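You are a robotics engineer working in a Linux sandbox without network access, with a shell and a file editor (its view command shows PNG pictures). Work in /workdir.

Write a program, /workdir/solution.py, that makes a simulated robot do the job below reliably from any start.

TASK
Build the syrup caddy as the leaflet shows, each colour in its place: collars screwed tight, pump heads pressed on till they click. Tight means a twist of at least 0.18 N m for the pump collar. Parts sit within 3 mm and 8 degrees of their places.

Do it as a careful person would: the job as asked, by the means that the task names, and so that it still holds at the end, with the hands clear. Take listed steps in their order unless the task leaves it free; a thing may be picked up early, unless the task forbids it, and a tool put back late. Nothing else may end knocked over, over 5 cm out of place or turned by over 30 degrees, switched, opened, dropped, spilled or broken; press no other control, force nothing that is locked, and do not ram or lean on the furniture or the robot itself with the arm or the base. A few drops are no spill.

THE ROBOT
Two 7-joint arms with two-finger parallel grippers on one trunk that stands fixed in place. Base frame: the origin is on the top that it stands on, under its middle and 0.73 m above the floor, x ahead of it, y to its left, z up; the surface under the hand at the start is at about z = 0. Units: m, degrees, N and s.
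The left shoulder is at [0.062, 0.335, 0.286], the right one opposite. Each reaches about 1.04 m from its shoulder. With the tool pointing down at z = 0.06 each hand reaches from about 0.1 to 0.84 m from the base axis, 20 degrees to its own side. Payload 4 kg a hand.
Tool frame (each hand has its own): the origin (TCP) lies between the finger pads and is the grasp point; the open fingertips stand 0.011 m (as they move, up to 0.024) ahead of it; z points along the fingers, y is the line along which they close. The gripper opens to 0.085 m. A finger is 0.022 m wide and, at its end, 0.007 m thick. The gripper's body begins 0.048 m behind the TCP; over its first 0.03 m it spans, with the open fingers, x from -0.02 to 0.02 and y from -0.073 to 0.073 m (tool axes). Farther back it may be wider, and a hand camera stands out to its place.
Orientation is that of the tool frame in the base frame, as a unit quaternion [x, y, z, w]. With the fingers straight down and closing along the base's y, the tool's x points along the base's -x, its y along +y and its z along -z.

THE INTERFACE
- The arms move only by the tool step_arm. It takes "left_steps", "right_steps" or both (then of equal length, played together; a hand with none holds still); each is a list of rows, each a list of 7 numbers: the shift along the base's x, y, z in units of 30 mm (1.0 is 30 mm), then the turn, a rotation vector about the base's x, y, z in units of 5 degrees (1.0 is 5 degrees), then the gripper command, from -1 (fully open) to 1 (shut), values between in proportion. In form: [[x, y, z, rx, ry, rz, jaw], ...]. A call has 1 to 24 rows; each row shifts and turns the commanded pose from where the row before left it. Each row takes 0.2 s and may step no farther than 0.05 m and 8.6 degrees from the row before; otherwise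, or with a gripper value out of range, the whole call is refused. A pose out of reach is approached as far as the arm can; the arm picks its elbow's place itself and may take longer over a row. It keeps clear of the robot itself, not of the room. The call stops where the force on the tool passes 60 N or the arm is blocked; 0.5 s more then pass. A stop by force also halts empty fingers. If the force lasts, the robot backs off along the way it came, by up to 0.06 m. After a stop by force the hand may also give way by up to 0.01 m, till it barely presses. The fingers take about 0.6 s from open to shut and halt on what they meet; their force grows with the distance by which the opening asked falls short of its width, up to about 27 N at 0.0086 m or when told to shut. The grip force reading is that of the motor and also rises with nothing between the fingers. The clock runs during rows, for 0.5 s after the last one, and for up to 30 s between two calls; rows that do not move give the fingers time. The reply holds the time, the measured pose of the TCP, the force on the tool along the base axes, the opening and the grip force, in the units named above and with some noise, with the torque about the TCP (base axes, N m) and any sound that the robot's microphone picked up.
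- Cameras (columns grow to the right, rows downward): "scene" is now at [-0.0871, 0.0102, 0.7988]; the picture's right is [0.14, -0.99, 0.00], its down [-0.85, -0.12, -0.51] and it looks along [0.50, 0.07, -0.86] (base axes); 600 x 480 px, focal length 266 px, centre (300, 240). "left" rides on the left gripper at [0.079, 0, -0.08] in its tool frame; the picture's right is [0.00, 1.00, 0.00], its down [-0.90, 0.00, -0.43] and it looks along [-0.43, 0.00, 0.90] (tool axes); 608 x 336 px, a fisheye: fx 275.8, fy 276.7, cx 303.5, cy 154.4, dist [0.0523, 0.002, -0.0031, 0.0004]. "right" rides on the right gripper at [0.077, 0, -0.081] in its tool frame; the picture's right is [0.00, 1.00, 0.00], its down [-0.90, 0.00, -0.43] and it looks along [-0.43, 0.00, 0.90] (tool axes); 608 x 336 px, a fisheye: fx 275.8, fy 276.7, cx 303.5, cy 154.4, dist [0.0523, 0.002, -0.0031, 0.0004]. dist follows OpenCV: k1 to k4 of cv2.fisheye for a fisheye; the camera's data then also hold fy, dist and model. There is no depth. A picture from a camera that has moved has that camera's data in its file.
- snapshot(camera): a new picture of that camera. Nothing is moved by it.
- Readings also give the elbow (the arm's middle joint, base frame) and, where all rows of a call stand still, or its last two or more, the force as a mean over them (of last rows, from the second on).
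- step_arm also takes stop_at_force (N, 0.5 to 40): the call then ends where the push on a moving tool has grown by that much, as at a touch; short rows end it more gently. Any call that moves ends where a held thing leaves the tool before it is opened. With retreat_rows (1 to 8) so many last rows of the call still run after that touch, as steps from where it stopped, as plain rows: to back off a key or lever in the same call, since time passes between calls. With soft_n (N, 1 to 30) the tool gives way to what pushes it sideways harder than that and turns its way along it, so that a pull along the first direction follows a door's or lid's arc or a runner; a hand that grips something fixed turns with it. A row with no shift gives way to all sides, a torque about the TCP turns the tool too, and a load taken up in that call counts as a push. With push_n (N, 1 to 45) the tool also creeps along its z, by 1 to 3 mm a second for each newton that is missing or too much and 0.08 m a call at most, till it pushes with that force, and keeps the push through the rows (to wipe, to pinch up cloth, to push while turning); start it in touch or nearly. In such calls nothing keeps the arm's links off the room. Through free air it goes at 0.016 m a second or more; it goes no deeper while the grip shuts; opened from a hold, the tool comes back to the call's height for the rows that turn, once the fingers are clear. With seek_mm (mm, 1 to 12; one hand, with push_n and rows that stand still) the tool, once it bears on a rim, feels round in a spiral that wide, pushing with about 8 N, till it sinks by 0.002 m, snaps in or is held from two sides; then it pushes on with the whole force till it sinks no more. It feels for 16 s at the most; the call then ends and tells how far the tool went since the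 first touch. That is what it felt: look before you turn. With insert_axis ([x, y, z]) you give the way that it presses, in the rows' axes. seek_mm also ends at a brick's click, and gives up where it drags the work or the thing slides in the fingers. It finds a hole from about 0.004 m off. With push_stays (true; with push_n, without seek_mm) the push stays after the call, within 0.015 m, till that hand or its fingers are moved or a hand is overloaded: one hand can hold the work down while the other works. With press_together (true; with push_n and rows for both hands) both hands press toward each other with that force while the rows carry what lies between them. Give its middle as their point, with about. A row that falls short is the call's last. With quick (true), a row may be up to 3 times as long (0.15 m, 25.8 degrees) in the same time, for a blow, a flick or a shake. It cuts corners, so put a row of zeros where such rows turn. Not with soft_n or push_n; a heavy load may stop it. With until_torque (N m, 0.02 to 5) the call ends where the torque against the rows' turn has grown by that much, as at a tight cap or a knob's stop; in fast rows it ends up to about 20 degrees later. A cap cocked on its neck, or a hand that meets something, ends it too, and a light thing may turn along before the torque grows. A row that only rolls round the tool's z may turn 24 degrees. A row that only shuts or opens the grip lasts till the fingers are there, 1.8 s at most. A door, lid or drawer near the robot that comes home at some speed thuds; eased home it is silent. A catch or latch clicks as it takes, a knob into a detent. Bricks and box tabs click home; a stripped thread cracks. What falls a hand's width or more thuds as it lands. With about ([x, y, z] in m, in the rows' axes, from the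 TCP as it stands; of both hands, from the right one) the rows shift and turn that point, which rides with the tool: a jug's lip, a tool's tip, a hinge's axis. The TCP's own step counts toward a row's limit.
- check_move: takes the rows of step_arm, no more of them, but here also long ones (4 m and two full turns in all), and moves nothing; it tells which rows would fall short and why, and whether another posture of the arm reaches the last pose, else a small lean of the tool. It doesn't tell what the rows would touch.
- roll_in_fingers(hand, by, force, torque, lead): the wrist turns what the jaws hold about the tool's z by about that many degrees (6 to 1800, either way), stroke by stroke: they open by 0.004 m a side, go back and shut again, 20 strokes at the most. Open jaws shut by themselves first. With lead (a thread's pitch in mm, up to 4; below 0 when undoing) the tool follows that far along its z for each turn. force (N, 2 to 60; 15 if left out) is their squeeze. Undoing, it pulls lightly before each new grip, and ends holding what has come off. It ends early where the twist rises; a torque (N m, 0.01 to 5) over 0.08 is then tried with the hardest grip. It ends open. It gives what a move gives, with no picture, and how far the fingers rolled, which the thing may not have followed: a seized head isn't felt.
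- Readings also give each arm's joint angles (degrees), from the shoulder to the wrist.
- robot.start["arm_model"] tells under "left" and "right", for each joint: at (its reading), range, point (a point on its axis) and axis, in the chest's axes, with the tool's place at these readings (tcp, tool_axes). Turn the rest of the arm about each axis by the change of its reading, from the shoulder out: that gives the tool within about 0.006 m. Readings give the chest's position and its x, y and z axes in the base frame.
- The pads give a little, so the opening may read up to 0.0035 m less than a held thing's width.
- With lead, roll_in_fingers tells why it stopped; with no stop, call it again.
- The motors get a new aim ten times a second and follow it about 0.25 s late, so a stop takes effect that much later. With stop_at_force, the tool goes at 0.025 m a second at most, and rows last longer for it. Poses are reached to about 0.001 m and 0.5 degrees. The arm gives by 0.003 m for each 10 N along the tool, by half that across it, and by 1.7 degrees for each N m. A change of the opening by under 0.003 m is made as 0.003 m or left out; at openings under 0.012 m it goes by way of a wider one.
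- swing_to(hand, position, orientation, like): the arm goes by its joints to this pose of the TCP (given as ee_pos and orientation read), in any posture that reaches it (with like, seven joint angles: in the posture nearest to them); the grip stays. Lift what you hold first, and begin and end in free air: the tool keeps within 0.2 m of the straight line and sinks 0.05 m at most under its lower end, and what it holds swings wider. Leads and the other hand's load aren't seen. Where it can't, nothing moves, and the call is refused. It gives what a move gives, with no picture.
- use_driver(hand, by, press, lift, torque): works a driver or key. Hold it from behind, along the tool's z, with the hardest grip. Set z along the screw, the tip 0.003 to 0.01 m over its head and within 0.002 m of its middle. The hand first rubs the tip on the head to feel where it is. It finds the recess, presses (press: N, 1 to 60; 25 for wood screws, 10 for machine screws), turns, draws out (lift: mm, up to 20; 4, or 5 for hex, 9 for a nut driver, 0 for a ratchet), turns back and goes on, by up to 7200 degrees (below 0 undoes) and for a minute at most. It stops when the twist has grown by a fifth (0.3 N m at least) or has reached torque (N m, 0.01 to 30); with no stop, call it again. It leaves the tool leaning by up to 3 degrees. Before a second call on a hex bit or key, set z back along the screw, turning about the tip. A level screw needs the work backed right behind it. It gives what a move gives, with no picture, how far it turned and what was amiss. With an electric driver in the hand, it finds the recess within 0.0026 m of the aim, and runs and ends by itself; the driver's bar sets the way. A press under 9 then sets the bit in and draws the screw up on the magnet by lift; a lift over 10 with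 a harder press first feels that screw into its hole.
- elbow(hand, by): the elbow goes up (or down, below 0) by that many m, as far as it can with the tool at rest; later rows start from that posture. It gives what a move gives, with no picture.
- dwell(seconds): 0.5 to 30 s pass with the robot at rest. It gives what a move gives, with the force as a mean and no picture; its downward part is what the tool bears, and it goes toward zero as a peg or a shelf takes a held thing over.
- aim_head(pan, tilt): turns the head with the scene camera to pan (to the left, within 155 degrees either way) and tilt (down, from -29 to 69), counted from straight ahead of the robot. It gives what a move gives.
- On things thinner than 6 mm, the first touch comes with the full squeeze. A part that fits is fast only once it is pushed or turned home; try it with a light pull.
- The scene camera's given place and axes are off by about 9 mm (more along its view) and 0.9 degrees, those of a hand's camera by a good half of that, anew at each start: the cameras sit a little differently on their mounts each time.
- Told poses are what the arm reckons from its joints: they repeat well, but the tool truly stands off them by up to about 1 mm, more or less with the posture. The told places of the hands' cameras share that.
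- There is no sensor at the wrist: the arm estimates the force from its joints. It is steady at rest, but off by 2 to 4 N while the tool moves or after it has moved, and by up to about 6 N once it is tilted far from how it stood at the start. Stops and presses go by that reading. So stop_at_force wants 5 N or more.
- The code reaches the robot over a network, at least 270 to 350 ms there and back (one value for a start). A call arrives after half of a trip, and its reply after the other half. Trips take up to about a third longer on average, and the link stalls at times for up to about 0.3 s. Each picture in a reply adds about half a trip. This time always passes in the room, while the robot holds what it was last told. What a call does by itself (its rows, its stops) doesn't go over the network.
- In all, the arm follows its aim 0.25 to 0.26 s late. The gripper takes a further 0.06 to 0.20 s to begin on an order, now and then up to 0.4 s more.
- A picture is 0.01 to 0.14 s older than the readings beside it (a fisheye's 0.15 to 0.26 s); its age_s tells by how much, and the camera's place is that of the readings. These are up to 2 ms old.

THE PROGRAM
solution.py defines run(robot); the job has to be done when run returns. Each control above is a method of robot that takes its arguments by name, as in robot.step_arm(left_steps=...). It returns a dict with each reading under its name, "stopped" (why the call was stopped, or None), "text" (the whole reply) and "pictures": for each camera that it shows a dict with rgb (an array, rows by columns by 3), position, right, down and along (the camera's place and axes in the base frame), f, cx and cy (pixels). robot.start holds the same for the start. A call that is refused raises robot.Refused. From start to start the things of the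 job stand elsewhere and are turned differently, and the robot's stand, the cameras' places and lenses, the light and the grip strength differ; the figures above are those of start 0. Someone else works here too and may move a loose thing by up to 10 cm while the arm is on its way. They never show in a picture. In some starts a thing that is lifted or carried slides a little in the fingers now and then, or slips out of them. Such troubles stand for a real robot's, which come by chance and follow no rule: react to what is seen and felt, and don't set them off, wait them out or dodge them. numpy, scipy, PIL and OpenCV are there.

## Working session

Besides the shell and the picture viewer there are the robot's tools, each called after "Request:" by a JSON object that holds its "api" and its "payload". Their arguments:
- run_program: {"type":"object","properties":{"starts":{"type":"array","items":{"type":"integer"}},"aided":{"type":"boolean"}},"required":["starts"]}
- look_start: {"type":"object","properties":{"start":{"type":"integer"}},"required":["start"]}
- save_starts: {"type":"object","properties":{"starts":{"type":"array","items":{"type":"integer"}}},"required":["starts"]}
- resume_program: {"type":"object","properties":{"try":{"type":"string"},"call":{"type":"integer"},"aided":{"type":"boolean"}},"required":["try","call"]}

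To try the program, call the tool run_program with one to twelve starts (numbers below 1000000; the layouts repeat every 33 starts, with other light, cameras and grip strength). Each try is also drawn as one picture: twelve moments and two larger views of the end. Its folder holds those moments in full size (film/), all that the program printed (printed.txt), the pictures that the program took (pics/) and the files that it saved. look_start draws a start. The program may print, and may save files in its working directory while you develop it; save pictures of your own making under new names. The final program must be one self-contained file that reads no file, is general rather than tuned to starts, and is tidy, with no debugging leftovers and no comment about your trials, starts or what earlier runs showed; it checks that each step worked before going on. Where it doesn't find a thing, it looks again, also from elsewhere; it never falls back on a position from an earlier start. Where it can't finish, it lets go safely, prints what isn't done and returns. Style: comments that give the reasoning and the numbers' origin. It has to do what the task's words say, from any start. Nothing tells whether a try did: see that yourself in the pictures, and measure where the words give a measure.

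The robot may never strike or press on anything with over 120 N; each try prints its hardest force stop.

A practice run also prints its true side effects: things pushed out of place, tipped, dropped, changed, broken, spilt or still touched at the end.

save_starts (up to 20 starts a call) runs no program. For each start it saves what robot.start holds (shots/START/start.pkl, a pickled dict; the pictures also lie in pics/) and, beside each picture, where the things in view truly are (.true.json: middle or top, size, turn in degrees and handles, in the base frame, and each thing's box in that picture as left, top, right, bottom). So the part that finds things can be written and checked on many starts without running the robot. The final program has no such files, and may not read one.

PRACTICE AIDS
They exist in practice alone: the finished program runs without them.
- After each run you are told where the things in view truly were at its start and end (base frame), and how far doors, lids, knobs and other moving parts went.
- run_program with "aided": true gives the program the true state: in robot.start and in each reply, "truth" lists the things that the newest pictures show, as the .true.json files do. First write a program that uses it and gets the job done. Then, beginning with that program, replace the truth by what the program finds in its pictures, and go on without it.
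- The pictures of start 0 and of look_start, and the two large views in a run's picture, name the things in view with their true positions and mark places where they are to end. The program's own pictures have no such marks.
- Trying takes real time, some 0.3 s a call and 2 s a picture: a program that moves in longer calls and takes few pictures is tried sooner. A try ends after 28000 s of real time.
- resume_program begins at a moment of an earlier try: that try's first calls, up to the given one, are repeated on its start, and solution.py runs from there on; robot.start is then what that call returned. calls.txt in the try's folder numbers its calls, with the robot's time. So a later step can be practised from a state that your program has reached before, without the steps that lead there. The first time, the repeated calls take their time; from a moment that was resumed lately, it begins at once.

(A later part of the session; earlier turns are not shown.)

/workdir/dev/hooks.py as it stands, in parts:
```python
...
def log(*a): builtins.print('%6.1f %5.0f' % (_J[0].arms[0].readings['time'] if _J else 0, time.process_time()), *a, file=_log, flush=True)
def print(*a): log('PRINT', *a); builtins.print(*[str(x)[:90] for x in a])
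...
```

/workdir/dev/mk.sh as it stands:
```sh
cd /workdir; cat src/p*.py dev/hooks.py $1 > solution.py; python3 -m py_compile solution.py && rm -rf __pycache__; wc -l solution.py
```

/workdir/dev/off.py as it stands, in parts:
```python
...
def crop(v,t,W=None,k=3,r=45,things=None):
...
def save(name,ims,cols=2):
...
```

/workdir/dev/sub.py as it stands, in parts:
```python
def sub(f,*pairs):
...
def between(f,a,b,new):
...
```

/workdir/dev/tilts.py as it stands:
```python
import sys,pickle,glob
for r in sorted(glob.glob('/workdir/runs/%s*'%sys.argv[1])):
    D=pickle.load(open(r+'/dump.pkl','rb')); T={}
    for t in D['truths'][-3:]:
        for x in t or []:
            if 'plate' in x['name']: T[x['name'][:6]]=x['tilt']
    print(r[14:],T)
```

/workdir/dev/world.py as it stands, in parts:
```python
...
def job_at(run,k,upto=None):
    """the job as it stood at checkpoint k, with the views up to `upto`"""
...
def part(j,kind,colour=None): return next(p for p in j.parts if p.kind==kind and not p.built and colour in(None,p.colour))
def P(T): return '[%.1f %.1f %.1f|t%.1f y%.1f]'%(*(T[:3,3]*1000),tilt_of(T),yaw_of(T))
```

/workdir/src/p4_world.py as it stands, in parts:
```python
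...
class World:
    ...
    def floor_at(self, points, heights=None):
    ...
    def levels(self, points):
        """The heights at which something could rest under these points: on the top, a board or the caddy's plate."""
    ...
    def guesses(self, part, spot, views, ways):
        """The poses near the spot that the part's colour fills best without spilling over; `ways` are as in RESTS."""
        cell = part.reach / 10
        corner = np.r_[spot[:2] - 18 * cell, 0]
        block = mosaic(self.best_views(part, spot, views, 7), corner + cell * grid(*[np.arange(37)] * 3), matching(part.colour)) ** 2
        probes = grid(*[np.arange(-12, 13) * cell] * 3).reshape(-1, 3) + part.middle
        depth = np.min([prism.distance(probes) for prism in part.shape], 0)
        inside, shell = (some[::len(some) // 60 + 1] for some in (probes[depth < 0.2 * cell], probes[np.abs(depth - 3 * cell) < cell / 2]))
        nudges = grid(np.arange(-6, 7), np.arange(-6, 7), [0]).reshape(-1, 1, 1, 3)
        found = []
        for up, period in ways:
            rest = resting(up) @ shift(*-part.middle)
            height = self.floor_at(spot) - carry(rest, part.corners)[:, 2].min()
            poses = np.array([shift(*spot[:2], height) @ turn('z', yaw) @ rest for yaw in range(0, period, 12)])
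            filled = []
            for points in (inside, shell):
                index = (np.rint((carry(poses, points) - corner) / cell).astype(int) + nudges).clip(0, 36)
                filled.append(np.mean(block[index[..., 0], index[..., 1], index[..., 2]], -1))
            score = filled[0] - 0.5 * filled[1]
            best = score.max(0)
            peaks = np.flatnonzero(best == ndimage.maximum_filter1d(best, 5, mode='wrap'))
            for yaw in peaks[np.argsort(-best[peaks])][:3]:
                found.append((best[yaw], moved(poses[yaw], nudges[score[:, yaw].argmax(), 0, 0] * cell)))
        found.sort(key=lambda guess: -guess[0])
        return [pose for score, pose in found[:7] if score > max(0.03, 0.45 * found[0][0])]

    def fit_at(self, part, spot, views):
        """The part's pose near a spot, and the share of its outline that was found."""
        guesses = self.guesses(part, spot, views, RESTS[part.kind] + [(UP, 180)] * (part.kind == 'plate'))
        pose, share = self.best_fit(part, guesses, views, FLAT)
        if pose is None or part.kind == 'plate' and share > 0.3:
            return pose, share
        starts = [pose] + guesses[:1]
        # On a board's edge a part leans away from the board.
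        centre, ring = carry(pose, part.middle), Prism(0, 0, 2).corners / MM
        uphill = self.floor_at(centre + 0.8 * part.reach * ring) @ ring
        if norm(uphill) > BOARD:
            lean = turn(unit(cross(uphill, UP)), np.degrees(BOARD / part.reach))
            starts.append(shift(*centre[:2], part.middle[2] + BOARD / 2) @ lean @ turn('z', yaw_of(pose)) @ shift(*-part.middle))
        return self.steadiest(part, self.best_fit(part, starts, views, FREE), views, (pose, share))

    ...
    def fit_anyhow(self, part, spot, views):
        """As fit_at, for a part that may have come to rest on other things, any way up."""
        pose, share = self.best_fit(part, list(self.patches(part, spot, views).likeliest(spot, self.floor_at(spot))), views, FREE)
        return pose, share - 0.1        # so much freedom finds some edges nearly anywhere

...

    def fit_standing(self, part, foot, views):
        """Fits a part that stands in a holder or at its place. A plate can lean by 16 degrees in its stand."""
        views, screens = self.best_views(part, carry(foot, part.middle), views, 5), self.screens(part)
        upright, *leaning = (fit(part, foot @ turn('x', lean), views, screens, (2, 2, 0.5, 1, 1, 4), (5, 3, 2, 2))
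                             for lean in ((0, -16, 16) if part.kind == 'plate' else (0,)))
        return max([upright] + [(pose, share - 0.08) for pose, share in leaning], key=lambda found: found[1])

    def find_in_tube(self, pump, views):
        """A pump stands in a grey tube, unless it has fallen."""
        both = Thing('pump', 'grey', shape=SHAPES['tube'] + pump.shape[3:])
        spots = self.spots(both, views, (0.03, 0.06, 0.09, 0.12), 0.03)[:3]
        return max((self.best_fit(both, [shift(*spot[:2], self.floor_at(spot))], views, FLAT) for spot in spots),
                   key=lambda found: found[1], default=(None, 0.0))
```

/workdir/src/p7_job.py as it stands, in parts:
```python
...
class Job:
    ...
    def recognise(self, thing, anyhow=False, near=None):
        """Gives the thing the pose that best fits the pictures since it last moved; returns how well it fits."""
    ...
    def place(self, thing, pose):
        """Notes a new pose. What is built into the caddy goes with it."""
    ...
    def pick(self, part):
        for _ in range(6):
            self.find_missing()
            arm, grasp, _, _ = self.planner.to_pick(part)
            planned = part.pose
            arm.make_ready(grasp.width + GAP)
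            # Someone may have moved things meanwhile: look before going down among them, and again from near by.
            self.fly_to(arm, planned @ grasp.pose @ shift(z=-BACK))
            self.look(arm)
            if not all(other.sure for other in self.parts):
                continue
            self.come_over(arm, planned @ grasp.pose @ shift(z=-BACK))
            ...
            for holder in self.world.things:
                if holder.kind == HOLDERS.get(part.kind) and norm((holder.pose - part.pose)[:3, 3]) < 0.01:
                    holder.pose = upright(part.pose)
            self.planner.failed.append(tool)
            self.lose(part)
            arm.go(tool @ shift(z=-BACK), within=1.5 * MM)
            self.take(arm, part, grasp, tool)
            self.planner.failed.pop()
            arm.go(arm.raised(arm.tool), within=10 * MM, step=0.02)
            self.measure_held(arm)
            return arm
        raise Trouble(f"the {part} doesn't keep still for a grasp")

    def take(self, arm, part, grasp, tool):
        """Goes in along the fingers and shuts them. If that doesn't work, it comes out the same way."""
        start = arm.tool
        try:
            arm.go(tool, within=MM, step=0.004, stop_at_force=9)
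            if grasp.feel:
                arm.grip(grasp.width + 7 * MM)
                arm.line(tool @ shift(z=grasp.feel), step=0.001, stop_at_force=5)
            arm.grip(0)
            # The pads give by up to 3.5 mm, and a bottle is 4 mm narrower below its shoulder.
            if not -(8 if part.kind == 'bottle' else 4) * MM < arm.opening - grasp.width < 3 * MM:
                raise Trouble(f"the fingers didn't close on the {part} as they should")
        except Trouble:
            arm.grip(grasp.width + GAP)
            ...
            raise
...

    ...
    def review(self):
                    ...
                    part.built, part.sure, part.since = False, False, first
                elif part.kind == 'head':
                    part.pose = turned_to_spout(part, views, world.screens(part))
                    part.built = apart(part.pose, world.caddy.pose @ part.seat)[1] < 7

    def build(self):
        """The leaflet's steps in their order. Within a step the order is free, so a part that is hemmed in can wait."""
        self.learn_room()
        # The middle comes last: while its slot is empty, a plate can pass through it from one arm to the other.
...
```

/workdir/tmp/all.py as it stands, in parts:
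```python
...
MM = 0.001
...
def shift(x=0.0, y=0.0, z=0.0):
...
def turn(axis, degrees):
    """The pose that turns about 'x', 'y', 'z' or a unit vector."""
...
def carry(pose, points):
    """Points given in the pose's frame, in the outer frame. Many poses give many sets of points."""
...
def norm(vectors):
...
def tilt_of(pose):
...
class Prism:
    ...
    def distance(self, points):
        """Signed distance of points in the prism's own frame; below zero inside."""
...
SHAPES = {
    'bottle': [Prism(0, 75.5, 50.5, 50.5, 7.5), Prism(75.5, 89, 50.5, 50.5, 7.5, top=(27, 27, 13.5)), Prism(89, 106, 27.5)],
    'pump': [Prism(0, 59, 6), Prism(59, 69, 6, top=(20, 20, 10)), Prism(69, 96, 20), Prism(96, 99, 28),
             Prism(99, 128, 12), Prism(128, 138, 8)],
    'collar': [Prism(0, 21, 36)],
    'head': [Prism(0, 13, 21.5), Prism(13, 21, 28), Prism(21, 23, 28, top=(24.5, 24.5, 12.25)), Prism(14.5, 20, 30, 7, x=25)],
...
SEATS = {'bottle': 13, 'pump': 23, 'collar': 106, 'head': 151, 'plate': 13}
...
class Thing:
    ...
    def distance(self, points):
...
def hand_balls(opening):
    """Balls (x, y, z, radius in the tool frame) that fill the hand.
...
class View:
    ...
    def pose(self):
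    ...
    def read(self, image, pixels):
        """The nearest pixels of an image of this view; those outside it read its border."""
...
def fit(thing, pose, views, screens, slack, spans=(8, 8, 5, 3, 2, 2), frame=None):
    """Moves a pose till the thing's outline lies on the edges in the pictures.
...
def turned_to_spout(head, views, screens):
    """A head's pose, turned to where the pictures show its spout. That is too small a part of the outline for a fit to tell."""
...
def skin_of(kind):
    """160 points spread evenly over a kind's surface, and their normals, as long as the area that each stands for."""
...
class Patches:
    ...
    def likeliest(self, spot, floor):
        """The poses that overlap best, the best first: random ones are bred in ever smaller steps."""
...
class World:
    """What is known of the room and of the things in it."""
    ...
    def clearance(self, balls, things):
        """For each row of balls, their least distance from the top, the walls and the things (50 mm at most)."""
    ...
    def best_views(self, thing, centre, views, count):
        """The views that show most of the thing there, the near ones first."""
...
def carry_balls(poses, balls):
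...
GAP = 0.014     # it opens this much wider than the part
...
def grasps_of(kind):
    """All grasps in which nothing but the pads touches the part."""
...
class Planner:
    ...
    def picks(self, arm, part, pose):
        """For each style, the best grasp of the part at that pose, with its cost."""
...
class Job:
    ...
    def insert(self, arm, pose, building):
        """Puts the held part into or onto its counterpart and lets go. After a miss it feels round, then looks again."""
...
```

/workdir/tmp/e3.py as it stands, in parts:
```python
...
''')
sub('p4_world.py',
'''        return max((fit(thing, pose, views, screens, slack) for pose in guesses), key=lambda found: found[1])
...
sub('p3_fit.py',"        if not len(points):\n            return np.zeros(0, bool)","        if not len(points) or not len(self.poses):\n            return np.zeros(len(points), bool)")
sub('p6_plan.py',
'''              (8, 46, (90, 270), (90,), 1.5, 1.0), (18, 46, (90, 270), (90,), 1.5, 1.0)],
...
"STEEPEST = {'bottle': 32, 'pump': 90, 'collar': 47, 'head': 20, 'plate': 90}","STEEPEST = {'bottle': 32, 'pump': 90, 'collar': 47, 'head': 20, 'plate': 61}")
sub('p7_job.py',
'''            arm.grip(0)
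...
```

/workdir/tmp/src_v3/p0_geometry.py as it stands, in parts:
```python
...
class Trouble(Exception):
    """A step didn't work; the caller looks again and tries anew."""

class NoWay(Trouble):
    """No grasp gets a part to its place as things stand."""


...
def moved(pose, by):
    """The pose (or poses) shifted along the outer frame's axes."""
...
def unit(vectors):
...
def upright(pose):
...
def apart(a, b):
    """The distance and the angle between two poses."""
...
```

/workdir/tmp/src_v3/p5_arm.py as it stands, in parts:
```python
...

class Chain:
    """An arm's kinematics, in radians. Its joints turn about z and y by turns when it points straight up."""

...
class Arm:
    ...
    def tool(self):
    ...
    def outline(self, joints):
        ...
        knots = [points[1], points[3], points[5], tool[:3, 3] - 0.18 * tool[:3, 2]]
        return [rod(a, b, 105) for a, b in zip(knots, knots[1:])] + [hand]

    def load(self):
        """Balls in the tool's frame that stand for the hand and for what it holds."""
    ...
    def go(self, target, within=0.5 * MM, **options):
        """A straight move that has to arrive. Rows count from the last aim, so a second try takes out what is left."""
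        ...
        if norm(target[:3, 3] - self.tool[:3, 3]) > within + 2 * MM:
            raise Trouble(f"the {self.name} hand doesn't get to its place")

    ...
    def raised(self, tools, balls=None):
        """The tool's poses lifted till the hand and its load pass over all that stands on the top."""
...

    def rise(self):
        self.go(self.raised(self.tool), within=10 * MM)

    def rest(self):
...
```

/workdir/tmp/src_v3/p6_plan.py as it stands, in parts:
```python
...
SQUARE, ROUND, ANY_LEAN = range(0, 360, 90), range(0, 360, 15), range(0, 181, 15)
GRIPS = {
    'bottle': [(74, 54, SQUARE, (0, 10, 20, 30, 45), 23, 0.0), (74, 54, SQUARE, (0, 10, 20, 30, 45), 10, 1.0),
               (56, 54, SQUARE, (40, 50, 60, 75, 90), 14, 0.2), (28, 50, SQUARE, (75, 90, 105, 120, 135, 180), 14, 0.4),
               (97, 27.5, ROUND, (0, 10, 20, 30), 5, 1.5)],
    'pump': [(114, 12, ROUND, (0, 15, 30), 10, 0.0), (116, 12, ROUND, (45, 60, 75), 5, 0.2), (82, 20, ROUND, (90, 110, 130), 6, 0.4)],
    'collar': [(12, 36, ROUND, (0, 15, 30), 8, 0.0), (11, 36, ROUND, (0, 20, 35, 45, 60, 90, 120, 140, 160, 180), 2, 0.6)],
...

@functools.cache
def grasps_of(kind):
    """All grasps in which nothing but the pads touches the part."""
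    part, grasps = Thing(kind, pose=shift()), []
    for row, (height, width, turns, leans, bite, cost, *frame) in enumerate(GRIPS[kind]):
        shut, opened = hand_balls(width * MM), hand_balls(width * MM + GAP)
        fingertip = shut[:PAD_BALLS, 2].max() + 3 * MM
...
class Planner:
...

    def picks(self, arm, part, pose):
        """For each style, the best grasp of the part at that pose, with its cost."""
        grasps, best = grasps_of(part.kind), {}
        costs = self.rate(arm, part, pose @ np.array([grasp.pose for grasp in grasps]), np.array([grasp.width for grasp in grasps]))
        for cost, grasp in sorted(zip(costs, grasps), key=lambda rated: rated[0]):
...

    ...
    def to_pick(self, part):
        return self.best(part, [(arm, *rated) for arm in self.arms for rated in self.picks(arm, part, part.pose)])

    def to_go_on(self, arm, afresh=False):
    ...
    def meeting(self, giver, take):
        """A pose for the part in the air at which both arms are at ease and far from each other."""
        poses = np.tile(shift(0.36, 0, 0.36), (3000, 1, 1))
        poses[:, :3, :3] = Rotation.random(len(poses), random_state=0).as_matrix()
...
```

```bash
cd /workdir; cat > dev/lost.py <<'E'
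"""lost.py RUN t : crops of the last recognise results after time t"""
from world import *
def show(run,k,kind,colour,n=3,K=2,r=75):
    j,D=job_at(run,k); W=j.world; p=part(j,kind,colour); print(run,p,P(p.pose),p.since,len(W.views))
    return [crop(v,p,W,k=K,r=r) for v in W.best_views(p,p.centre,W.views[p.since:] or W.views[-3:],n)]
E
for r in 66 79; do grep "CK\|recognise\|DROP" runs/017_start$r/log.txt | tail -12 | cut -c1-200; done
```

```text
1617.5   136 CK 21 call 572
1636.9   139 = recognise (mango plate True [0.3124 0.0882 0.0242]) -> 0.6796 [298.2 89.7 34.3|t127.3 y-98.0] ERR[ 0.4  1.  -0.6] true t123 y81.0
1636.9   139 CK 22 call 580
1654.8   142 = recognise (mango plate True [0.3124 0.088  0.0234]) -> 0.6819 [298.2 89.6 34.4|t127.2 y-98.0] ERR[ 0.4  1.  -0.5] true t123 y81.0
1654.8   142 CK 23 call 586
1674.2   146 = recognise (mango plate True [0.3124 0.088  0.0235]) -> 0.7351 [298.4 89.6 32.5|t126.4 y-99.4] ERR[ 0.7  1.  -2.2] true t123 y81.0
1674.2   146 CK 24 call 594
1690.6   149 = recognise (mango plate True [0.3127 0.088  0.0218]) -> 0.7373 [298.4 89.6 32.4|t126.6 y-99.5] ERR[ 0.7  1.  -2.3] true t123 y81.0
1690.6   149 CK 25 call 601
1709.8   153 = recognise (mango plate True [0.3127 0.088  0.0217]) -> 0.7432 [298.5 89.6 32.1|t126.3 y-99.7] ERR[ 0.9  1.  -2.6] true t123 y81.0
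1709.8   153 CK 26 call 607
1732.9   156 = recognise (mango plate True [0.3129 0.088  0.0214]) -> 0.7417 [298.4 89.6 32.2|t126.2 y-99.7] ERR[ 0.9  0.9 -2.5] true t123 y81.0
1910.5   276 CK 30 call 624
1930.2   281 = recognise (ginger head True [ 0.3592 -0.2326  0.0235]) -> 0.6966 [349.1 -237.5 21.2|t77.9 y110.9] ERR[-0.1  1.6  1.4] true t76 y147.0
1930.2   282 CK 31 call 631
1948.9   288 = recognise (mango head True [ 0.3895 -0.0019  0.0134]) -> 0.3705 [398.9 4.1 10.8|t76.7 y-59.8] ERR[ 15.  -8. -14.] true t90 y-153.0
1971.4   295 = recognise (mango head True [ 0.3895 -0.0019  0.0134]) -> 0.3763 [399.1 4.0 10.8|t76.7 y-60.2] ERR[ 15.   -8.1 -14. ] true t90 y-153.0
2025.0   301 = recognise (mango head) -> 0.3771 [399.1 3.9 10.8|t76.7 y-60.4] ERR[ 15.   -8.1 -14. ] true t90 y-153.0
2057.0   309 = recognise (mango head True None) -> 0.4103 [391.6 -0.6 -0.1|t0.0 y-92.5] ERR[ 10.   -8.6 -12.6] true t90 y-153.0
2057.0   309 CK 32 call 669
2085.2   316 = recognise (ginger head True [ 0.3592 -0.2325  0.0236]) -> 0.675 [349.3 -237.5 21.2|t75.7 y111.0] ERR[-0.1  1.8  2. ] true t76 y147.0
2085.2   316 CK 33 call 675
2104.7   323 = recognise (mango head True [ 0.3916 -0.0006  0.0114]) -> 0.3947 [392.0 -0.2 5.5|t0.0 y-86.0] ERR[11.9 -8.1 -7. ] true t90 y-153.0
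2124.2   332 = recognise (mango head True [ 0.3916 -0.0006  0.0114]) -> 0.421 [388.4 -1.5 8.2|t9.3 y-81.0] ERR[11.2 -8.8 -4.2] true t90 y-153.0
```

```bash
cd /workdir; cat > tmp/t1.py <<'E'
import sys; sys.path.insert(0,'/workdir/dev')
from lost import *
ims=show('017_start66',22,'plate','mango')+show('017_start79',31,'head','ginger')+show('017_start79',32,'head','mango',6)
save('a',ims,6)
E
python3 tmp/t1.py
```

```text
017_start66 mango plate [298.2 89.7 34.3|t127.3 y-98.0] 136 148
017_start79 ginger head [349.1 -237.5 21.2|t77.9 y110.9] 95 210
017_start79 mango head [391.6 -0.6 -0.1|t0.0 y-92.5] 126 228
```

View /workdir/tmp/a.png

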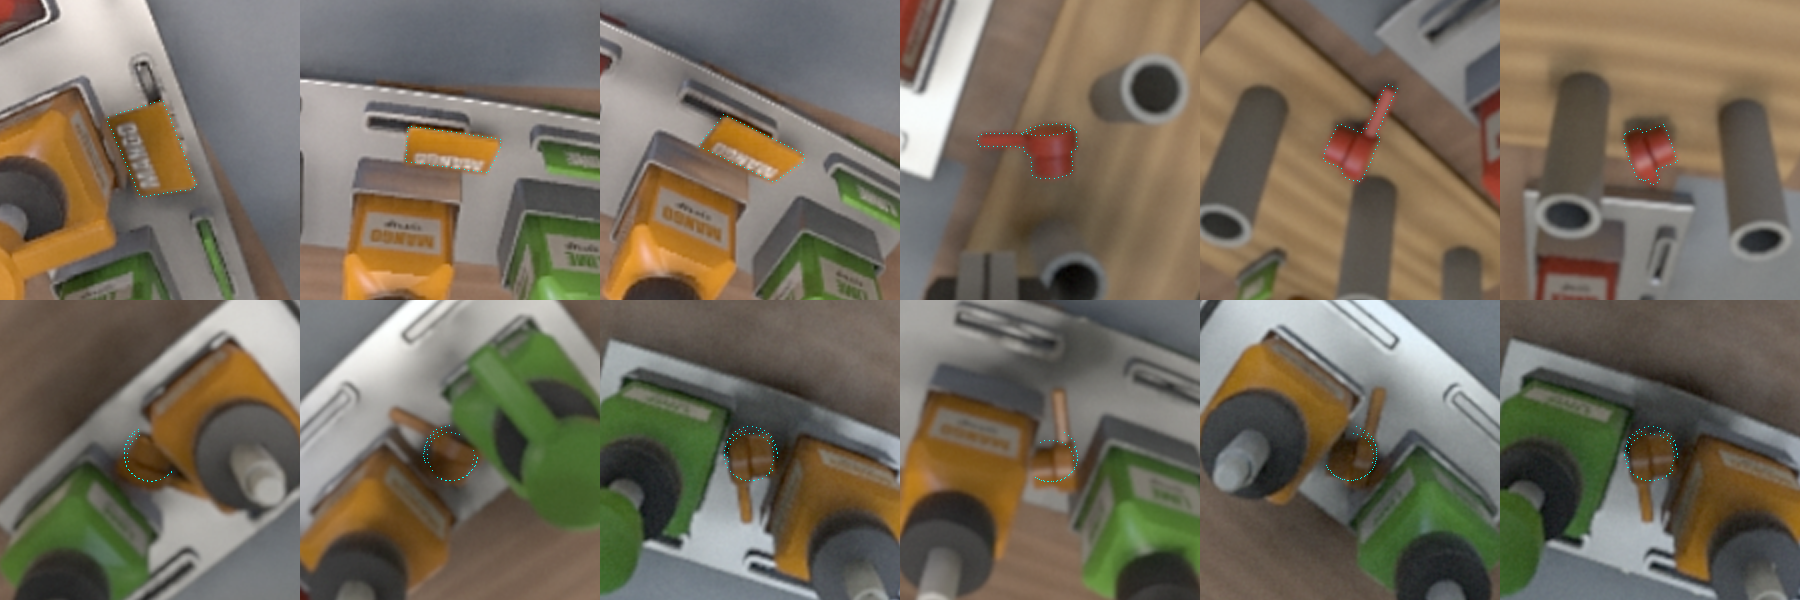

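```bash
cd /workdir; cat > tmp/t1.py <<'E'
import sys; sys.path.insert(0,'/workdir/dev')
from world import *
for run,k,kind,colour in (('017_start66',22,'plate','mango'),('017_start79',31,'head','ginger')):
    j,D=job_at(run,k); W=j.world; p=part(j,kind,colour); j.planner.bold=True
    for a in j.arms: print(run,a.name,[(round(c,1),g.style) for c,g in j.planner.picks(a,p,p.pose)])
    res=[]
    for g in grasps_of(kind):
        T=p.pose@g.pose
        if 180-tilt_of(T)<80:
            gaps=[W.clearance(carry_balls(T[None],hand_balls(w)),[t for t in W.things if t is not p])[0] for w in (g.width,g.width+GAP)]
            res.append((round(min(gaps)*1000,1),g.style,round(180-tilt_of(T))))
    print(sorted(res)[::-1][:8])
E
python3 tmp/t1.py; grep -h "no way" -B3 runs/017_start{88,112,70,69}/log.txt | grep "recognise\|confirm" | cut -c1-200
```

```text
017_start66 left []
017_start66 right []
[(np.float64(-5.7), (6, 160, 90), 73), (np.float64(-6.0), (6, 200, 90), 33), (np.float64(-6.0), (6, 160, 90), 33), (np.float64(-6.4), (6, 180, 90), 53), (np.float64(-6.4), (6, 180, 90), 53), (np.float64(-11.8), (6, 220, 90), 13), (np.float64(-12.2), (6, 140, 90), 13), (np.float64(-17.0), (8, 110, 90), 41)]
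017_start79 left []
017_start79 right []
[(np.float64(0.3), (6, 195, 0), 41), (np.float64(0.3), (6, 165, 180), 41), (np.float64(-0.5), (4, 195, 180), 15), (np.float64(-0.5), (4, 165, 0), 15), (np.float64(-2.8), (1, 270, 120), 13), (np.float64(-2.8), (1, 90, 300), 13), (np.float64(-3.6), (4, 180, 180), 27), (np.float64(-3.6), (4, 180, 0), 27)]
1379.8   127 = recognise (lime plate True [ 0.4494 -0.1714  0.2204]) -> 0.4457 [375.0 -132.3 1.7|t90.0 y10.3] ERR[  5.2  -4.  -12.3] true t91 y101.0
 155.1    44 = recognise (mango plate True [ 0.4812 -0.3812  0.027 ]) -> 0.5239 [478.8 -379.9 9.4|t0.1 y89.8] ERR[-2.2 -0.9  0.4] true t0 y-92.0
1283.9   118 = recognise (ginger plate True [0.2882 0.0265 0.1653]) -> 0.5559 [341.8 34.8 49.5|t143.5 y91.9] ERR[5.2 0.8 5. ] true t21 y94.0
```

```bash
cd /workdir; for r in 014 015 016; do python3 dev/tilts.py $r; done | grep -v "'lime n': 0, 'mango ': 0, 'ginger': 0"; grep -h "= check (.* plate" runs/01[5-7]*/log.txt | grep -v "true t0 " | cut -c1-170; grep -h "= check (.* plate" runs/01[5-7]*/log.txt | sed 's/.*|t\([0-9.]*\) .*/\1/' | sort -n | tail -5 | xargs; t=$(grep "= check (ginger plate" runs/017_start112/log.txt | awk '{print int($1)}'|tail -1);  W=170 dev/L 017_start112 $((t-32)) $t ' sw '
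```

```text
014_start1 {'lime n': 0, 'mango ': 70, 'ginger': 0}
015_start46 {'lime n': 0, 'mango ': 164, 'ginger': 0}
016_start22 {'lime n': 0, 'mango ': 0, 'ginger': 90}
1454.3   136 = check (ginger plate v119) -> None [343.2 -136.5 12.9|t1.0 y-90.5] ERR[ 3.9  1.6 -0.1] true t1 y90.0
1432.5   135 = check (ginger plate v119) -> None [378.0 -88.3 12.2|t0.9 y-76.3] ERR[ 2.7  1.6 -0.8] true t1 y104.0
1.2 1.2 1.3 1.3 1.5
1432 480 st l {1} [168.0 -69.6 83.9|t154.5 y-60.7] F [-0.3, 0.8, -0.5] w 0.0598 
1436 481 st l {13, sf: 9} [156.8 -51.0 38.4|t154.3 y-60.0] F [0.3, 1.2, 0.4] w 0.0598 
1438 482 st l {1} [157.1 -51.5 38.9|t154.5 y-60.1] F [0.2, 1.6, 0.1] w 0.0458 
1441 483 st l {11} [157.3 -51.4 239.5|t154.5 y-60.1] F [0.5, 1.1, -1.1] w 0.0458 
1441 fit ginger plate v126 [153.9 -45.5 201.0|t0.5 y-150.1] -> [153.5 -45.4 201.3|t0.6 y-150.7] share 0.63
1441 search ginger plate v126 [153.9 -45.5 201.0|t0.5 y-150.1] -> [153.8 -45.7 201.7|t4.0 y-152.8] share 0.68
1441 = measure_held (left) -> v126 [153.5 -45.4 201.3|t0.6 y-150.7] ERR[-1.3  2.5  0.3] true t0 y-150.0 inhand [10.1 0.3 37.6|t155.0 y90.7]
1441 = to_go_on (left) -> (build [332.9 -133.5 14.2|t0.2 y90.7]) 
1441 > insert (left [332.9 -133.5 14.2|t0.2 y90.7] True)
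1448 485 sw l [326.6 -133.8 240.6|t154.9 y-178.3] F [-1.2, 0.1, 1.1] w 0.0458 
1454 486 st l {24, sf: 12} [326.1 -133.7 98.9|t155.4 y-178.3] F [-1.8, -0.8, 0.9] w 0.0458 
1456 487 st l {3, sf: 12} [326.2 -133.3 80.9|t155.4 y-178.3] F [-0.8, -0.9, 1.1] w 0.0458 
1456 fit ginger plate v127 [332.7 -133.3 42.6|t0.6 y90.8] -> [331.9 -132.9 42.1|t1.0 y91.2] share 0.59
1456 search ginger plate v127 [332.7 -133.3 42.6|t0.6 y90.8] -> [329.9 -133.2 41.8|t5.9 y90.3] share 0.68
1456 = measure_held (left) -> v127 [331.9 -132.9 42.1|t1.0 y91.2] ERR[2.1 1.2 0.1] true t1 y91.0 inhand [11.0 0.8 37.7|t154.6 y90.3]
1456 fit metal caddy v127 [371.8 -45.0 0.8|t0.2 y-89.3] -> [373.5 -42.7 0.9|t0.2 y-89.2] share 0.55
1456 = measure_seat (ginger plate v127) -> [334.8 -131.3 14.2|t0.2 y-89.2] caddy [373.5 -42.7 0.8|t0.2 y-89.2] ERR[0.6 1.3 0.3] true t0 y-89.0
1458 489 st l {3, sf: 12} [328.1 -131.9 68.4|t154.5 y-179.1] F [-1.1, -1.2, 1.6] w 0.0458 
1459 490 st l {1, sf: 12} [329.3 -131.8 67.4|t155.0 y-179.0] F [-0.2, -1.3, 1.1] w 0.0458 
1461 491 st l {7, sf: 8} [330.6 -132.1 52.0|t154.7 y-179.0] F [1.1, 0.1, 3.1] w 0.0458 
1461 = lower (left [334.8 -131.3 14.2|t0.2 y90.8] 0.009 8) -> None high -0.9
1463 492 st l {1} [328.5 -132.0 50.0|t154.7 y-179.0] F [-0.7, -0.6, 0.6] w 0.0598 
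```

```bash
cd /workdir; cat > tmp/e.py <<'E'
import sys; sys.path.insert(0,'/workdir/dev')
from sub import *
sub('p6_plan.py','''@functools.cache
def grasps_of(kind):
    """All grasps in which nothing but the pads touches the part."""
    part, grasps = Thing(kind, pose=shift()), []
    for row, (height, width, turns, leans, bite, cost, *frame) in enumerate(GRIPS[kind]):
''','''def pinches(part):
    """More rows like those of GRIPS: wherever a line along one of the part's axes leaves it squarely at both ends."""
    for point, frame in itertools.product(skin_of(part.kind)[0][:40], (turn('z', 90), shift(), turn('x', 90))):
        way = frame[:3, 1]
        line = point + np.outer(np.arange(-70, 70, 0.5) * MM, way)
        line = line[part.distance(line) < 0.5 * MM]
        if 8 < len(line) < 130 and part.distance(line[[0, -1]] + np.outer((-3 * MM, 3 * MM), way)).min() > 3 * MM:
            width = round(norm(line[-1] - line[0]) / MM - 0.5)
            yield 0, width, (0, 180), ANY_LEAN, 6, 3 + norm(line.mean(0) - part.middle) / 0.02, shift(*line[[0, -1]].mean(0)) @ frame


@functools.cache
def grasps_of(kind, anyhow=False):
    """All grasps in which nothing but the pads touches the part; with `anyhow`, also those that only serve to fish it out."""
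    part, grasps = Thing(kind, pose=shift()), []
    for row, (height, width, turns, leans, bite, cost, *frame) in enumerate(GRIPS[kind] + list(pinches(part) if anyhow else ())):
''','''    def picks(self, arm, part, pose):
        """For each style, the best grasp of the part at that pose, with its cost."""
        grasps, best = grasps_of(part.kind), {}
''','''    def picks(self, arm, part, pose, anyhow=False):
        """For each style, the best grasp of the part at that pose, with its cost."""
        grasps, best = grasps_of(part.kind, anyhow), {}
''','''        return self.best(part, [(arm, *rated) for arm in self.arms for rated in self.picks(arm, part, part.pose)])
''','''        """The arm and the grasp to take the part with. The last resort is any grasp that gets it out of where it is."""
        try:
            return self.best(part, [(arm, *rated) for arm in self.arms for rated in self.picks(arm, part, part.pose)])[:2]
        except NoWay:
            choices = [(arm, *rated) for arm in self.arms if self.bold for rated in self.picks(arm, part, part.pose, True)]
            if not choices:
                raise
            return min(choices, key=lambda choice: choice[1])[::2]
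''')
sub('p7_job.py','arm, grasp, _, _ = self.planner.to_pick(part)','arm, grasp = self.planner.to_pick(part)')
sub('p4_world.py','''        centre, ring = carry''','''        centre, ring = carry''',
'height = self.floor_at(spot) - carry','height = max(self.levels(spot[None])) - carry',
'likeliest(spot, self.floor_at(spot))','likeliest(spot, max(self.levels(spot[None])))')
between('p4_world.py','    def fit_standing(','    def find_in_tube(','''    def fit_standing(self, part, foot, views):
        """Fits a part that stands in a holder or at its place.

        A plate can lean there by 16 degrees, or ride on the holder's end with one corner.
        """
        views, screens = self.best_views(part, carry(foot, part.middle), views, 5), self.screens(part)
        slants = [slant for way in (1, -1) for slant in (turn('x', 16 * way), shift(z=4 * MM) @ turn('y', 12 * way)) if part.kind == 'plate']
        upright, *leaning = (fit(part, foot @ slant, views, screens, (2, 2, 0.5, 1, 1, 4), (5, 3, 2, 2)) for slant in [shift()] + slants)
        return max([upright] + [(pose, share - 0.08) for pose, share in leaning], key=lambda found: found[1])

''')
E
python3 tmp/e.py; cat > tmp/t1.py <<'E'
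import sys; sys.path.insert(0,'/workdir/dev')
from world import *
for k in SEATS: t=time.time(); print(k,len(grasps_of(k)),len(grasps_of(k,True)),sorted({round(g.width*1000) for g in grasps_of(k,True)}),round(time.time()-t,1))
for run,k,kind,colour in (('017_start66',22,'plate','mango'),('017_start79',31,'head','ginger'),('017_start79',32,'head','mango'),('017_start70',17,'plate','lime')):
    j,D=job_at(run,k); W=j.world; p=part(j,kind,colour); j.planner.bold=True; t=time.time()
    sh=j.recognise(p,True,p.centre); print(run,p,P(p.pose),(p.centre*1000).round(),round(sh,2),round(time.time()-t,1))
    for a in j.arms: L=j.planner.picks(a,p,p.pose,True); print('  ',a.name,len(L),[(round(float(c),1),g.style,g.width) for c,g in sorted(L,key=lambda x:x[0])[:4]],round(time.time()-t,1))
E
OMP_NUM_THREADS=1 python3 tmp/t1.py
```

```text
bottle 204 1266 [28, 38, 39, 50, 54] 1.4
pump 360 646 [8, 12, 13, 18, 20, 28] 1.6
collar 552 3248 [21, 34, 35, 36] 1.4
head 562 1554 [6, 7, 22, 23, 27, 28] 2.2
plate 102 5190 [4, 36, 46] 2.5
017_start66 mango plate [298.2 89.6 34.4|t127.2 y-98.0] [312.  88.  23.] 0.68 4.8
   left 5 [(6.4, (29, 150, 0), 0.046), (6.4, (11, 150, 0), 0.046), (6.4, (16, 150, 0), 0.046), (6.4, (102, 150, 0), 0.046)] 6.5
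   right 16 [(5.4, (29, 150, 0), 0.046), (5.4, (11, 150, 0), 0.046), (5.4, (16, 150, 0), 0.046), (5.4, (102, 150, 0), 0.046)] 8.3
017_start79 ginger head [349.1 -237.5 21.2|t77.8 y110.9] [ 359. -233.   24.] 0.7 6.5
   left 0 [] 6.8
   right 1 [(6.9, (19, 195, 0), 0.023)] 7.1
017_start79 mango head [397.3 -10.4 24.7|t84.8 y-154.4] [392.  -0.  26.] 0.69 6.7
   left 0 [] 7.2
   right 0 [] 7.5
017_start70 lime plate [339.8 -375.2 9.9|t0.2 y87.4] [ 340. -375.   28.] 0.0 0.0
   left 27 [(3.1, (1, 330, 0), 0.004), (4.3, (23, 345, 0), 0.004), (4.4, (85, 345, 0), 0.004), (4.5, (112, 345, 0), 0.004)] 0.8
   right 171 [(1.2, (0, 0, 90), 0.046), (1.4, (0, 20, 90), 0.046), (1.7, (1, 0, 0), 0.004), (1.8, (0, 25, 90), 0.046)] 1.9
```

```bash
cd /workdir; grep -n "def pinches\|def to_pick" src/p6_plan.py; cat > tmp/t1.py <<'E'
import sys; sys.path.insert(0,'/workdir/dev')
from world import *
for run,k,kind,colour in (('017_start79',31,'head','ginger'),('017_start79',32,'head','mango')):
    j,D=job_at(run,k); W=j.world; p=part(j,kind,colour); j.planner.bold=True
    sh=j.recognise(p,True,p.centre); print(run,p,P(p.pose),'spout tip',(carry(p.pose,np.array([.04,0,.017]))*1000).round())
    res=[]; obst=[t for t in W.things if t is not p]
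    for g in grasps_of(kind,True):
        T=p.pose@g.pose
        if 180-tilt_of(T)<80:
            gaps=[W.clearance(carry_balls(T[None],hand_balls(w)),obst)[0] for w in (g.width,g.width+.008,g.width+GAP)]
            res.append((round(float(min(gaps[:2]))*1000,1),round(float(min(gaps))*1000,1),g.style,round(g.width*1000),round(180-tilt_of(T))))
    print(sorted(res)[::-1][:10])
E
OMP_NUM_THREADS=1 python3 tmp/t1.py
```

```text
44:def pinches(part):
257:    def to_pick(self, part):
017_start79 ginger head [349.1 -237.5 21.2|t77.8 y110.9] spout tip [ 351. -196.    9.]
[(1.9, 1.6, (19, 195, 0), 23, 41), (1.9, 1.6, (19, 165, 180), 23, 41), (1.7, 0.2, (6, 195, 0), 23, 41), (1.7, 0.2, (6, 165, 180), 23, 41), (0.8, -0.8, (18, 195, 0), 23, 41), (0.8, -0.8, (18, 165, 180), 23, 41), (0.1, -0.1, (10, 195, 0), 23, 41), (0.1, -0.1, (10, 165, 180), 23, 41), (0.0, -0.5, (4, 195, 180), 6, 15), (0.0, -0.5, (4, 165, 0), 6, 15)]
017_start79 mango head [397.3 -10.4 24.7|t84.8 y-154.4] spout tip [355. -12.  13.]
[(-8.2, -10.9, (4, 135, 180), 6, 64), (-8.7, -10.1, (4, 210, 0), 6, 49), (-8.7, -10.1, (4, 150, 180), 6, 49), (-9.4, -9.7, (11, 255, 180), 27, 73), (-9.6, -10.9, (11, 270, 180), 27, 71), (-9.7, -10.8, (4, 195, 0), 6, 35), (-9.7, -10.8, (4, 165, 180), 6, 35), (-9.8, -9.9, (1, 250, 165), 28, 60), (-9.8, -9.9, (1, 110, 345), 28, 60), (-9.8, -10.2, (1, 270, 135), 28, 26)]
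```

```bash
cd /workdir; cat > tmp/e.py <<'E'
import sys; sys.path.insert(0,'/workdir/dev')
from sub import *
between('p6_plan.py','def pinches(part):','@functools.cache\ndef grasps_of','''def pinches(part):
    """More rows like those of GRIPS: wherever a line along one of the part's axes leaves it squarely at both ends."""
    points, normals = skin_of(part.kind)
    for frame in (turn('z', 90), shift(), turn('x', 90)):
        way, middles = frame[:3, 1], []
        for point in points - 2 * MM * unit(normals):
            line = point + np.outer(np.arange(-70, 70, 0.25) * MM, way)
            ends = line[part.distance(line) < 0.1 * MM][[0, -1]]
            middle, width = ends.mean(0), round(norm(ends[1] - ends[0]) / MM)
            square = part.distance(ends + np.outer((-3 * MM, 3 * MM), way)).min() > 2.8 * MM
            if square and width < 60 and all(norm(middle - other) > part.reach / 4 for other in middles):
                middles.append(middle)
                for bite, cost in ((6, 3), (2, 4)):
                    yield 0, width, (0, 180), ANY_LEAN, bite, cost + norm(middle - part.middle) / 0.02, shift(*middle) @ frame


''')
sub('p0_geometry.py','''class NoWay(Trouble):''','''class FellShort(Trouble):
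    """A hand ended short of its aim without touching anything."""


class NoWay(Trouble):''')
sub('p5_arm.py','''raise Trouble(f"the {self.name} hand doesn't get to its place")''','''raise FellShort(f"the {self.name} hand doesn't get to its place")''',
'''    def rise(self):
        self.go(self.raised(self.tool), within=10 * MM)
''','''    def rise(self, step=0.04):
        """Lifts the hand over everything. Where the robot's own body bars the way, it also moves toward the middle."""
        try:
            self.go(self.raised(self.tool), within=10 * MM, step=step)
        except FellShort:
            aside = 0.05 * unit((MIDDLE - self.tool[:3, 3]) * (1, 1, 0))
            self.go(moved(self.raised(self.tool), aside), within=10 * MM, step=0.006, stop_at_force=12)
''','''class Chain:''','''MIDDLE = np.array([0.36, 0, 0.36])      # in the air between the arms, where both are at ease


class Chain:''','for a, b in zip(knots, knots[1:])] + [hand]','for a, b in zip(knots, knots[1:])] + [hand]')
sub('p6_plan.py','shift(0.36, 0, 0.36)','shift(*MIDDLE)')
sub('p7_job.py','arm.go(arm.raised(arm.tool), within=10 * MM, step=0.02)','arm.rise(0.02)',
'''            # The pads give by up to 3.5 mm, and a bottle is 4 mm narrower below its shoulder.
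            if not -(8 if part.kind == 'bottle' else 4) * MM < arm.opening - grasp.width < 3 * MM:
''','''            # The pads give by up to 3.5 mm. A bottle is 4 mm narrower below its shoulder, a slanting plate wider.
            least, most = {'bottle': (-8, 3), 'plate': (-4, 5)}.get(part.kind, (-4, 3))
            if not max(grasp.width + least * MM, MM) < arm.opening < grasp.width + most * MM:
''','''                elif part.kind == 'head':
                    part.pose = turned_to_spout(part, views, world.screens(part))
                    part.built = apart(part.pose, world.caddy.pose @ part.seat)[1] < 7
''','''                elif part.kind == 'head':
                    part.pose = turned_to_spout(part, views, world.screens(part))
                    part.built = apart(part.pose, world.caddy.pose @ part.seat)[1] < 7
                elif part.kind == 'plate':
                    part.pose = world.fit_standing(part, upright(part.pose), views)[0]
                    part.built = tilt_of(part.pose) < 10
''')
E
python3 tmp/e.py; cat > tmp/t1.py <<'E'
import sys; sys.path.insert(0,'/workdir/dev')
from world import *
for k in SEATS: t=time.time(); print(k,len(grasps_of(k)),len(grasps_of(k,True)),sorted({round(g.width*1000) for g in grasps_of(k,True)}),round(time.time()-t,1))
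for run,k,kind,colour,upto in (('017_start66',22,'plate','mango',None),('017_start79',31,'head','ginger',None),('017_start70',16,'plate','lime',111)):
    j,D=job_at(run,k,upto); W=j.world; p=part(j,kind,colour); j.planner.bold=True; t=time.time()
    sh=j.recognise(p,True,p.centre); print(run,p,P(p.pose),(p.centre*1000).round(),round(sh,2),round(time.time()-t,1))
    for a in j.arms: L=j.planner.picks(a,p,p.pose,True); print('  ',a.name,len(L),[(round(float(c),1),g.style,g.width) for c,g in sorted(L,key=lambda x:x[0])[:4]],round(time.time()-t,1))
# false alarms of the review's lean test
n=0
for run in sorted(os.listdir('/workdir/runs')):
    if run[:3] in('016','017') and 'The caddy is built' in open(f'/workdir/runs/{run}/log.txt').read():
        D=load(run); W=World(); W.things=[Thing(*t) for t in D['things'] if t[0] in SHAPES]; W.views=D['V']
        for p in W.things:
            if p.kind=='plate':
                pose,sh=W.fit_standing(p,upright(p.pose),D['V'][-3:]); n+=1
                if tilt_of(pose)>3: print(run,p,P(pose),round(sh,2))
print(n)
E
OMP_NUM_THREADS=1 python3 tmp/t1.py
```

```text
bottle 204 1822 [26, 27, 28, 38, 39, 50, 54] 3.2
pump 360 996 [6, 8, 12, 20] 2.4
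collar 552 4194 [21, 34, 35, 36] 2.7
head 562 1394 [6, 7, 21, 22, 23, 27, 28, 54] 3.2
plate 102 3078 [4, 36, 46] 1.9
017_start66 mango plate [298.2 89.6 34.4|t127.2 y-98.0] [312.  88.  23.] 0.68 4.4
   left 2 [(6.6, (11, 150, 0), 0.046), (7.1, (12, 150, 0), 0.046)] 5.2
   right 6 [(5.6, (11, 150, 0), 0.046), (6.1, (12, 150, 0), 0.046), (6.9, (11, 165, 0), 0.046), (7.0, (11, 195, 0), 0.046)] 6.0
017_start79 ginger head [349.1 -237.5 21.2|t77.8 y110.9] [ 359. -233.   24.] 0.7 6.2
   left 2 [(7.7, (30, 180, 180), 0.023), (7.8, (30, 180, 0), 0.023)] 6.7
   right 2 [(8.0, (30, 180, 0), 0.023), (8.2, (24, 195, 0), 0.023)] 7.1
017_start70 lime plate [339.9 -375.4 9.8|t0.1 y87.1] [ 340. -375.   28.] 0.63 0.7
   left 46 [(3.2, (1, 330, 0), 0.004), (4.3, (29, 345, 0), 0.004), (4.5, (51, 345, 0), 0.004), (4.6, (29, 15, 0), 0.004)] 1.4
   right 175 [(1.1, (0, 0, 90), 0.046), (1.4, (0, 20, 90), 0.046), (1.7, (1, 0, 0), 0.004), (1.7, (0, 25, 90), 0.046)] 2.4
016_start23 ginger plate [340.4 -89.9 15.7|t12.0 y-91.3] 0.65
017_start73 ginger plate [337.7 -80.9 12.6|t15.9 y-92.9] 0.27
57
```

```bash
cd /workdir; cat > tmp/e.py <<'E'
import sys; sys.path.insert(0,'/workdir/dev')
from sub import *
old=open('/workdir/tmp/src_v3/p4_world.py').read(); old=old[old.index('    def fit_standing('):old.index('    def find_in_tube(')]
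between('p4_world.py','    def fit_standing(','    def find_in_tube(',old)
sub('p7_job.py','''                elif part.kind == 'plate':
                    part.pose = world.fit_standing(part, upright(part.pose), views)[0]
                    part.built = tilt_of(part.pose) < 10
''','')
E
python3 tmp/e.py; grep -n "the caddy isn't\|isn't in its socket\|was stopped" -B7 runs/017_start33/log.txt | grep -v " swing_to\|> build_in\|CK" | cut -c1-190 | head -30; for r in 106 73; do grep -m1 -B5 "was stopped" runs/017_start$r/log.txt | cut -c1-200; done
```

```text
209- 370.8    66    143 step_arm l {'left_steps': 7, 'stop_at_force': 12} [351.4 -9.6 254.6|t104.9 y-131.0] F [2.2, -1.8, 0.9] w 0.0115 q [10, 45, -4, 97, -59, 91, 146] 
210- 370.8    66     fit white pump v45 [340.1 -26.1 133.0|t0.4 y36.1] -> [340.1 -26.1 133.4|t0.7 y36.0] share 0.47
211- 370.8    67     search white pump v45 [340.1 -26.1 133.0|t0.4 y36.1] -> [338.4 -27.5 131.9|t0.7 y35.8] share 0.61
212- 370.8    67 = measure_held (left) -> v45 [340.1 -26.1 133.4|t0.7 y36.0] ERR[1.6 0.6 0.4] true t1 y-178.0 inhand [-112.0 -0.5 50.3|t105.1 y-133.9]
213- 370.8    67     fit metal caddy v45 [337.9 64.2 -0.4|t0.1 y-98.8] -> [337.9 64.2 -0.4|t0.1 y-98.8] share 0.00
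214: 370.8    67 ! measure_seat (white pump v45) the caddy isn't where it was
215: 370.8    67 ! insert (left [340.3 -25.2 22.5|t0.1 y36.2] True) the caddy isn't where it was
216: 370.8    67 ! build_in (white pump) the caddy isn't where it was
217: 370.8    67 PRINT Trying again: the caddy isn't where it was.
--
256- 493.1    78    187 step_arm l {'left_steps': 7, 'stop_at_force': 12} [353.0 -7.4 265.6|t131.1 y-127.8] F [-1.1, -2.7, 0.6] w 0.0115 q [18, 29, -1, 96, -46, 78, 128] 
257- 493.1    78     fit white pump v65 [340.5 -25.1 135.0|t0.5 y36.4] -> [340.8 -25.5 135.1|t0.9 y36.1] share 0.52
258- 493.1    78     search white pump v65 [340.5 -25.1 135.0|t0.5 y36.4] -> [340.8 -26.6 133.9|t1.2 y35.6] share 0.54
259- 493.1    78 = measure_held (left) -> v65 [340.8 -25.5 135.1|t0.9 y36.1] ERR[ -8.9 -12.7  -0.9] true t14 y-174.0 inhand [-84.1 -1.0 102.2|t131.2 y-156.0]
260- 493.1    78     fit metal caddy v65 [338.1 64.2 0.5|t0.4 y-98.7] -> [337.1 63.6 0.5|t0.4 y-98.5] share 0.27
261- 493.1    78     fit ginger bottle v65 [339.8 -25.8 13.9|t0.4 y-98.5] -> [339.8 -25.8 13.9|t0.4 y-98.5] share 0.07
262: 493.1    78 ! measure_seat (white pump v65) the ginger bottle isn't in its socket
263: 493.1    78 ! insert (left [340.4 -25.1 23.9|t0.4 y36.3] True) the ginger bottle isn't in its socket
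264: 493.1    78 ! build_in (white pump) the ginger bottle isn't in its socket
265: 493.1    78 PRINT Trying again: the ginger bottle isn't in its socket.
1288.5   109     search ginger plate v101 [334.5 -82.1 42.9|t0.1 y-93.9] -> [335.6 -82.9 42.4|t9.7 y-95.7] share 0.58
1288.5   109 = measure_held (right) -> v101 [335.3 -82.7 43.1|t0.1 y-93.9] ERR[ 2.3 -0.7  1.1] true t2 y85.0 inhand [-2.7 -0.0 40.5|t172.8 y-90.5]
1288.5   109     fit metal caddy v101 [381.4 2.8 0.2|t0.3 y-94.4] -> [383.5 2.9 0.3|t0.3 y-94.4] share 0.51
1288.5   109 = measure_seat (ginger plate v101) -> [336.8 -81.7 13.2|t0.3 y-94.4] caddy [383.5 2.9 0.2|t0.3 y-94.4] ERR[ 2.4 -0.  -0.3] true t0 y-94.0
1290.9   109    414 step_arm r {'right_steps': 3, 'stop_at_force': 12} [328.8 -78.6 78.7|t171.3 y174.6] F [-0.9, -0.6, 2.7] w 0.046 q [51, 27, 2, 124, 15, 25, 112] stopped in row 3 (right hand): the f
1290.9   109 ! lower (right [336.8 -81.7 13.2|t0.3 y-94.4] 0.009 8) the right hand was stopped: stopped in row 3 (right hand): the force on the tool changed by as much as was asked; the commanded pose
1448.3   158     search ginger plate v123 [335.3 -82.9 41.0|t0.3 y-94.2] -> [330.6 -81.4 38.7|t1.5 y-92.3] share 0.75
1448.3   160 = measure_held (right) -> v123 [330.6 -81.4 38.7|t1.5 y-92.3] ERR[-2.7  0.3  4.7] true t1 y86.0 inhand [16.1 0.8 37.5|t155.5 y-91.1]
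1448.3   160     fit metal caddy v123 [382.1 2.1 -0.7|t0.2 y-94.2] -> [384.8 5.4 -0.6|t0.2 y-94.4] share 0.47
1448.3   160 = measure_seat (ginger plate v123) -> [338.1 -79.2 12.3|t0.2 y-94.4] caddy [384.8 5.4 -0.7|t0.2 y-94.4] ERR[ 2.7  2.5 -1.2] true t0 y-94.0
1452.3   160    485 step_arm r {'right_steps': 3, 'stop_at_force': 12} [335.3 -79.2 71.8|t155.0 y174.5] F [0.6, 0.5, 3.3] w 0.046 q [68, 30, 9, 132, 64, 21, 52] stopped in row 3 (right hand): the forc
1452.3   160 ! lower (right [338.1 -79.2 12.3|t0.2 y-94.4] 0.009 8) the right hand was stopped: stopped in row 3 (right hand): the force on the tool changed by as much as was asked; the commanded pose
```

```bash
cd /workdir; sh dev/mk.sh dev/drop.py
```

```text
2271 solution.py
```

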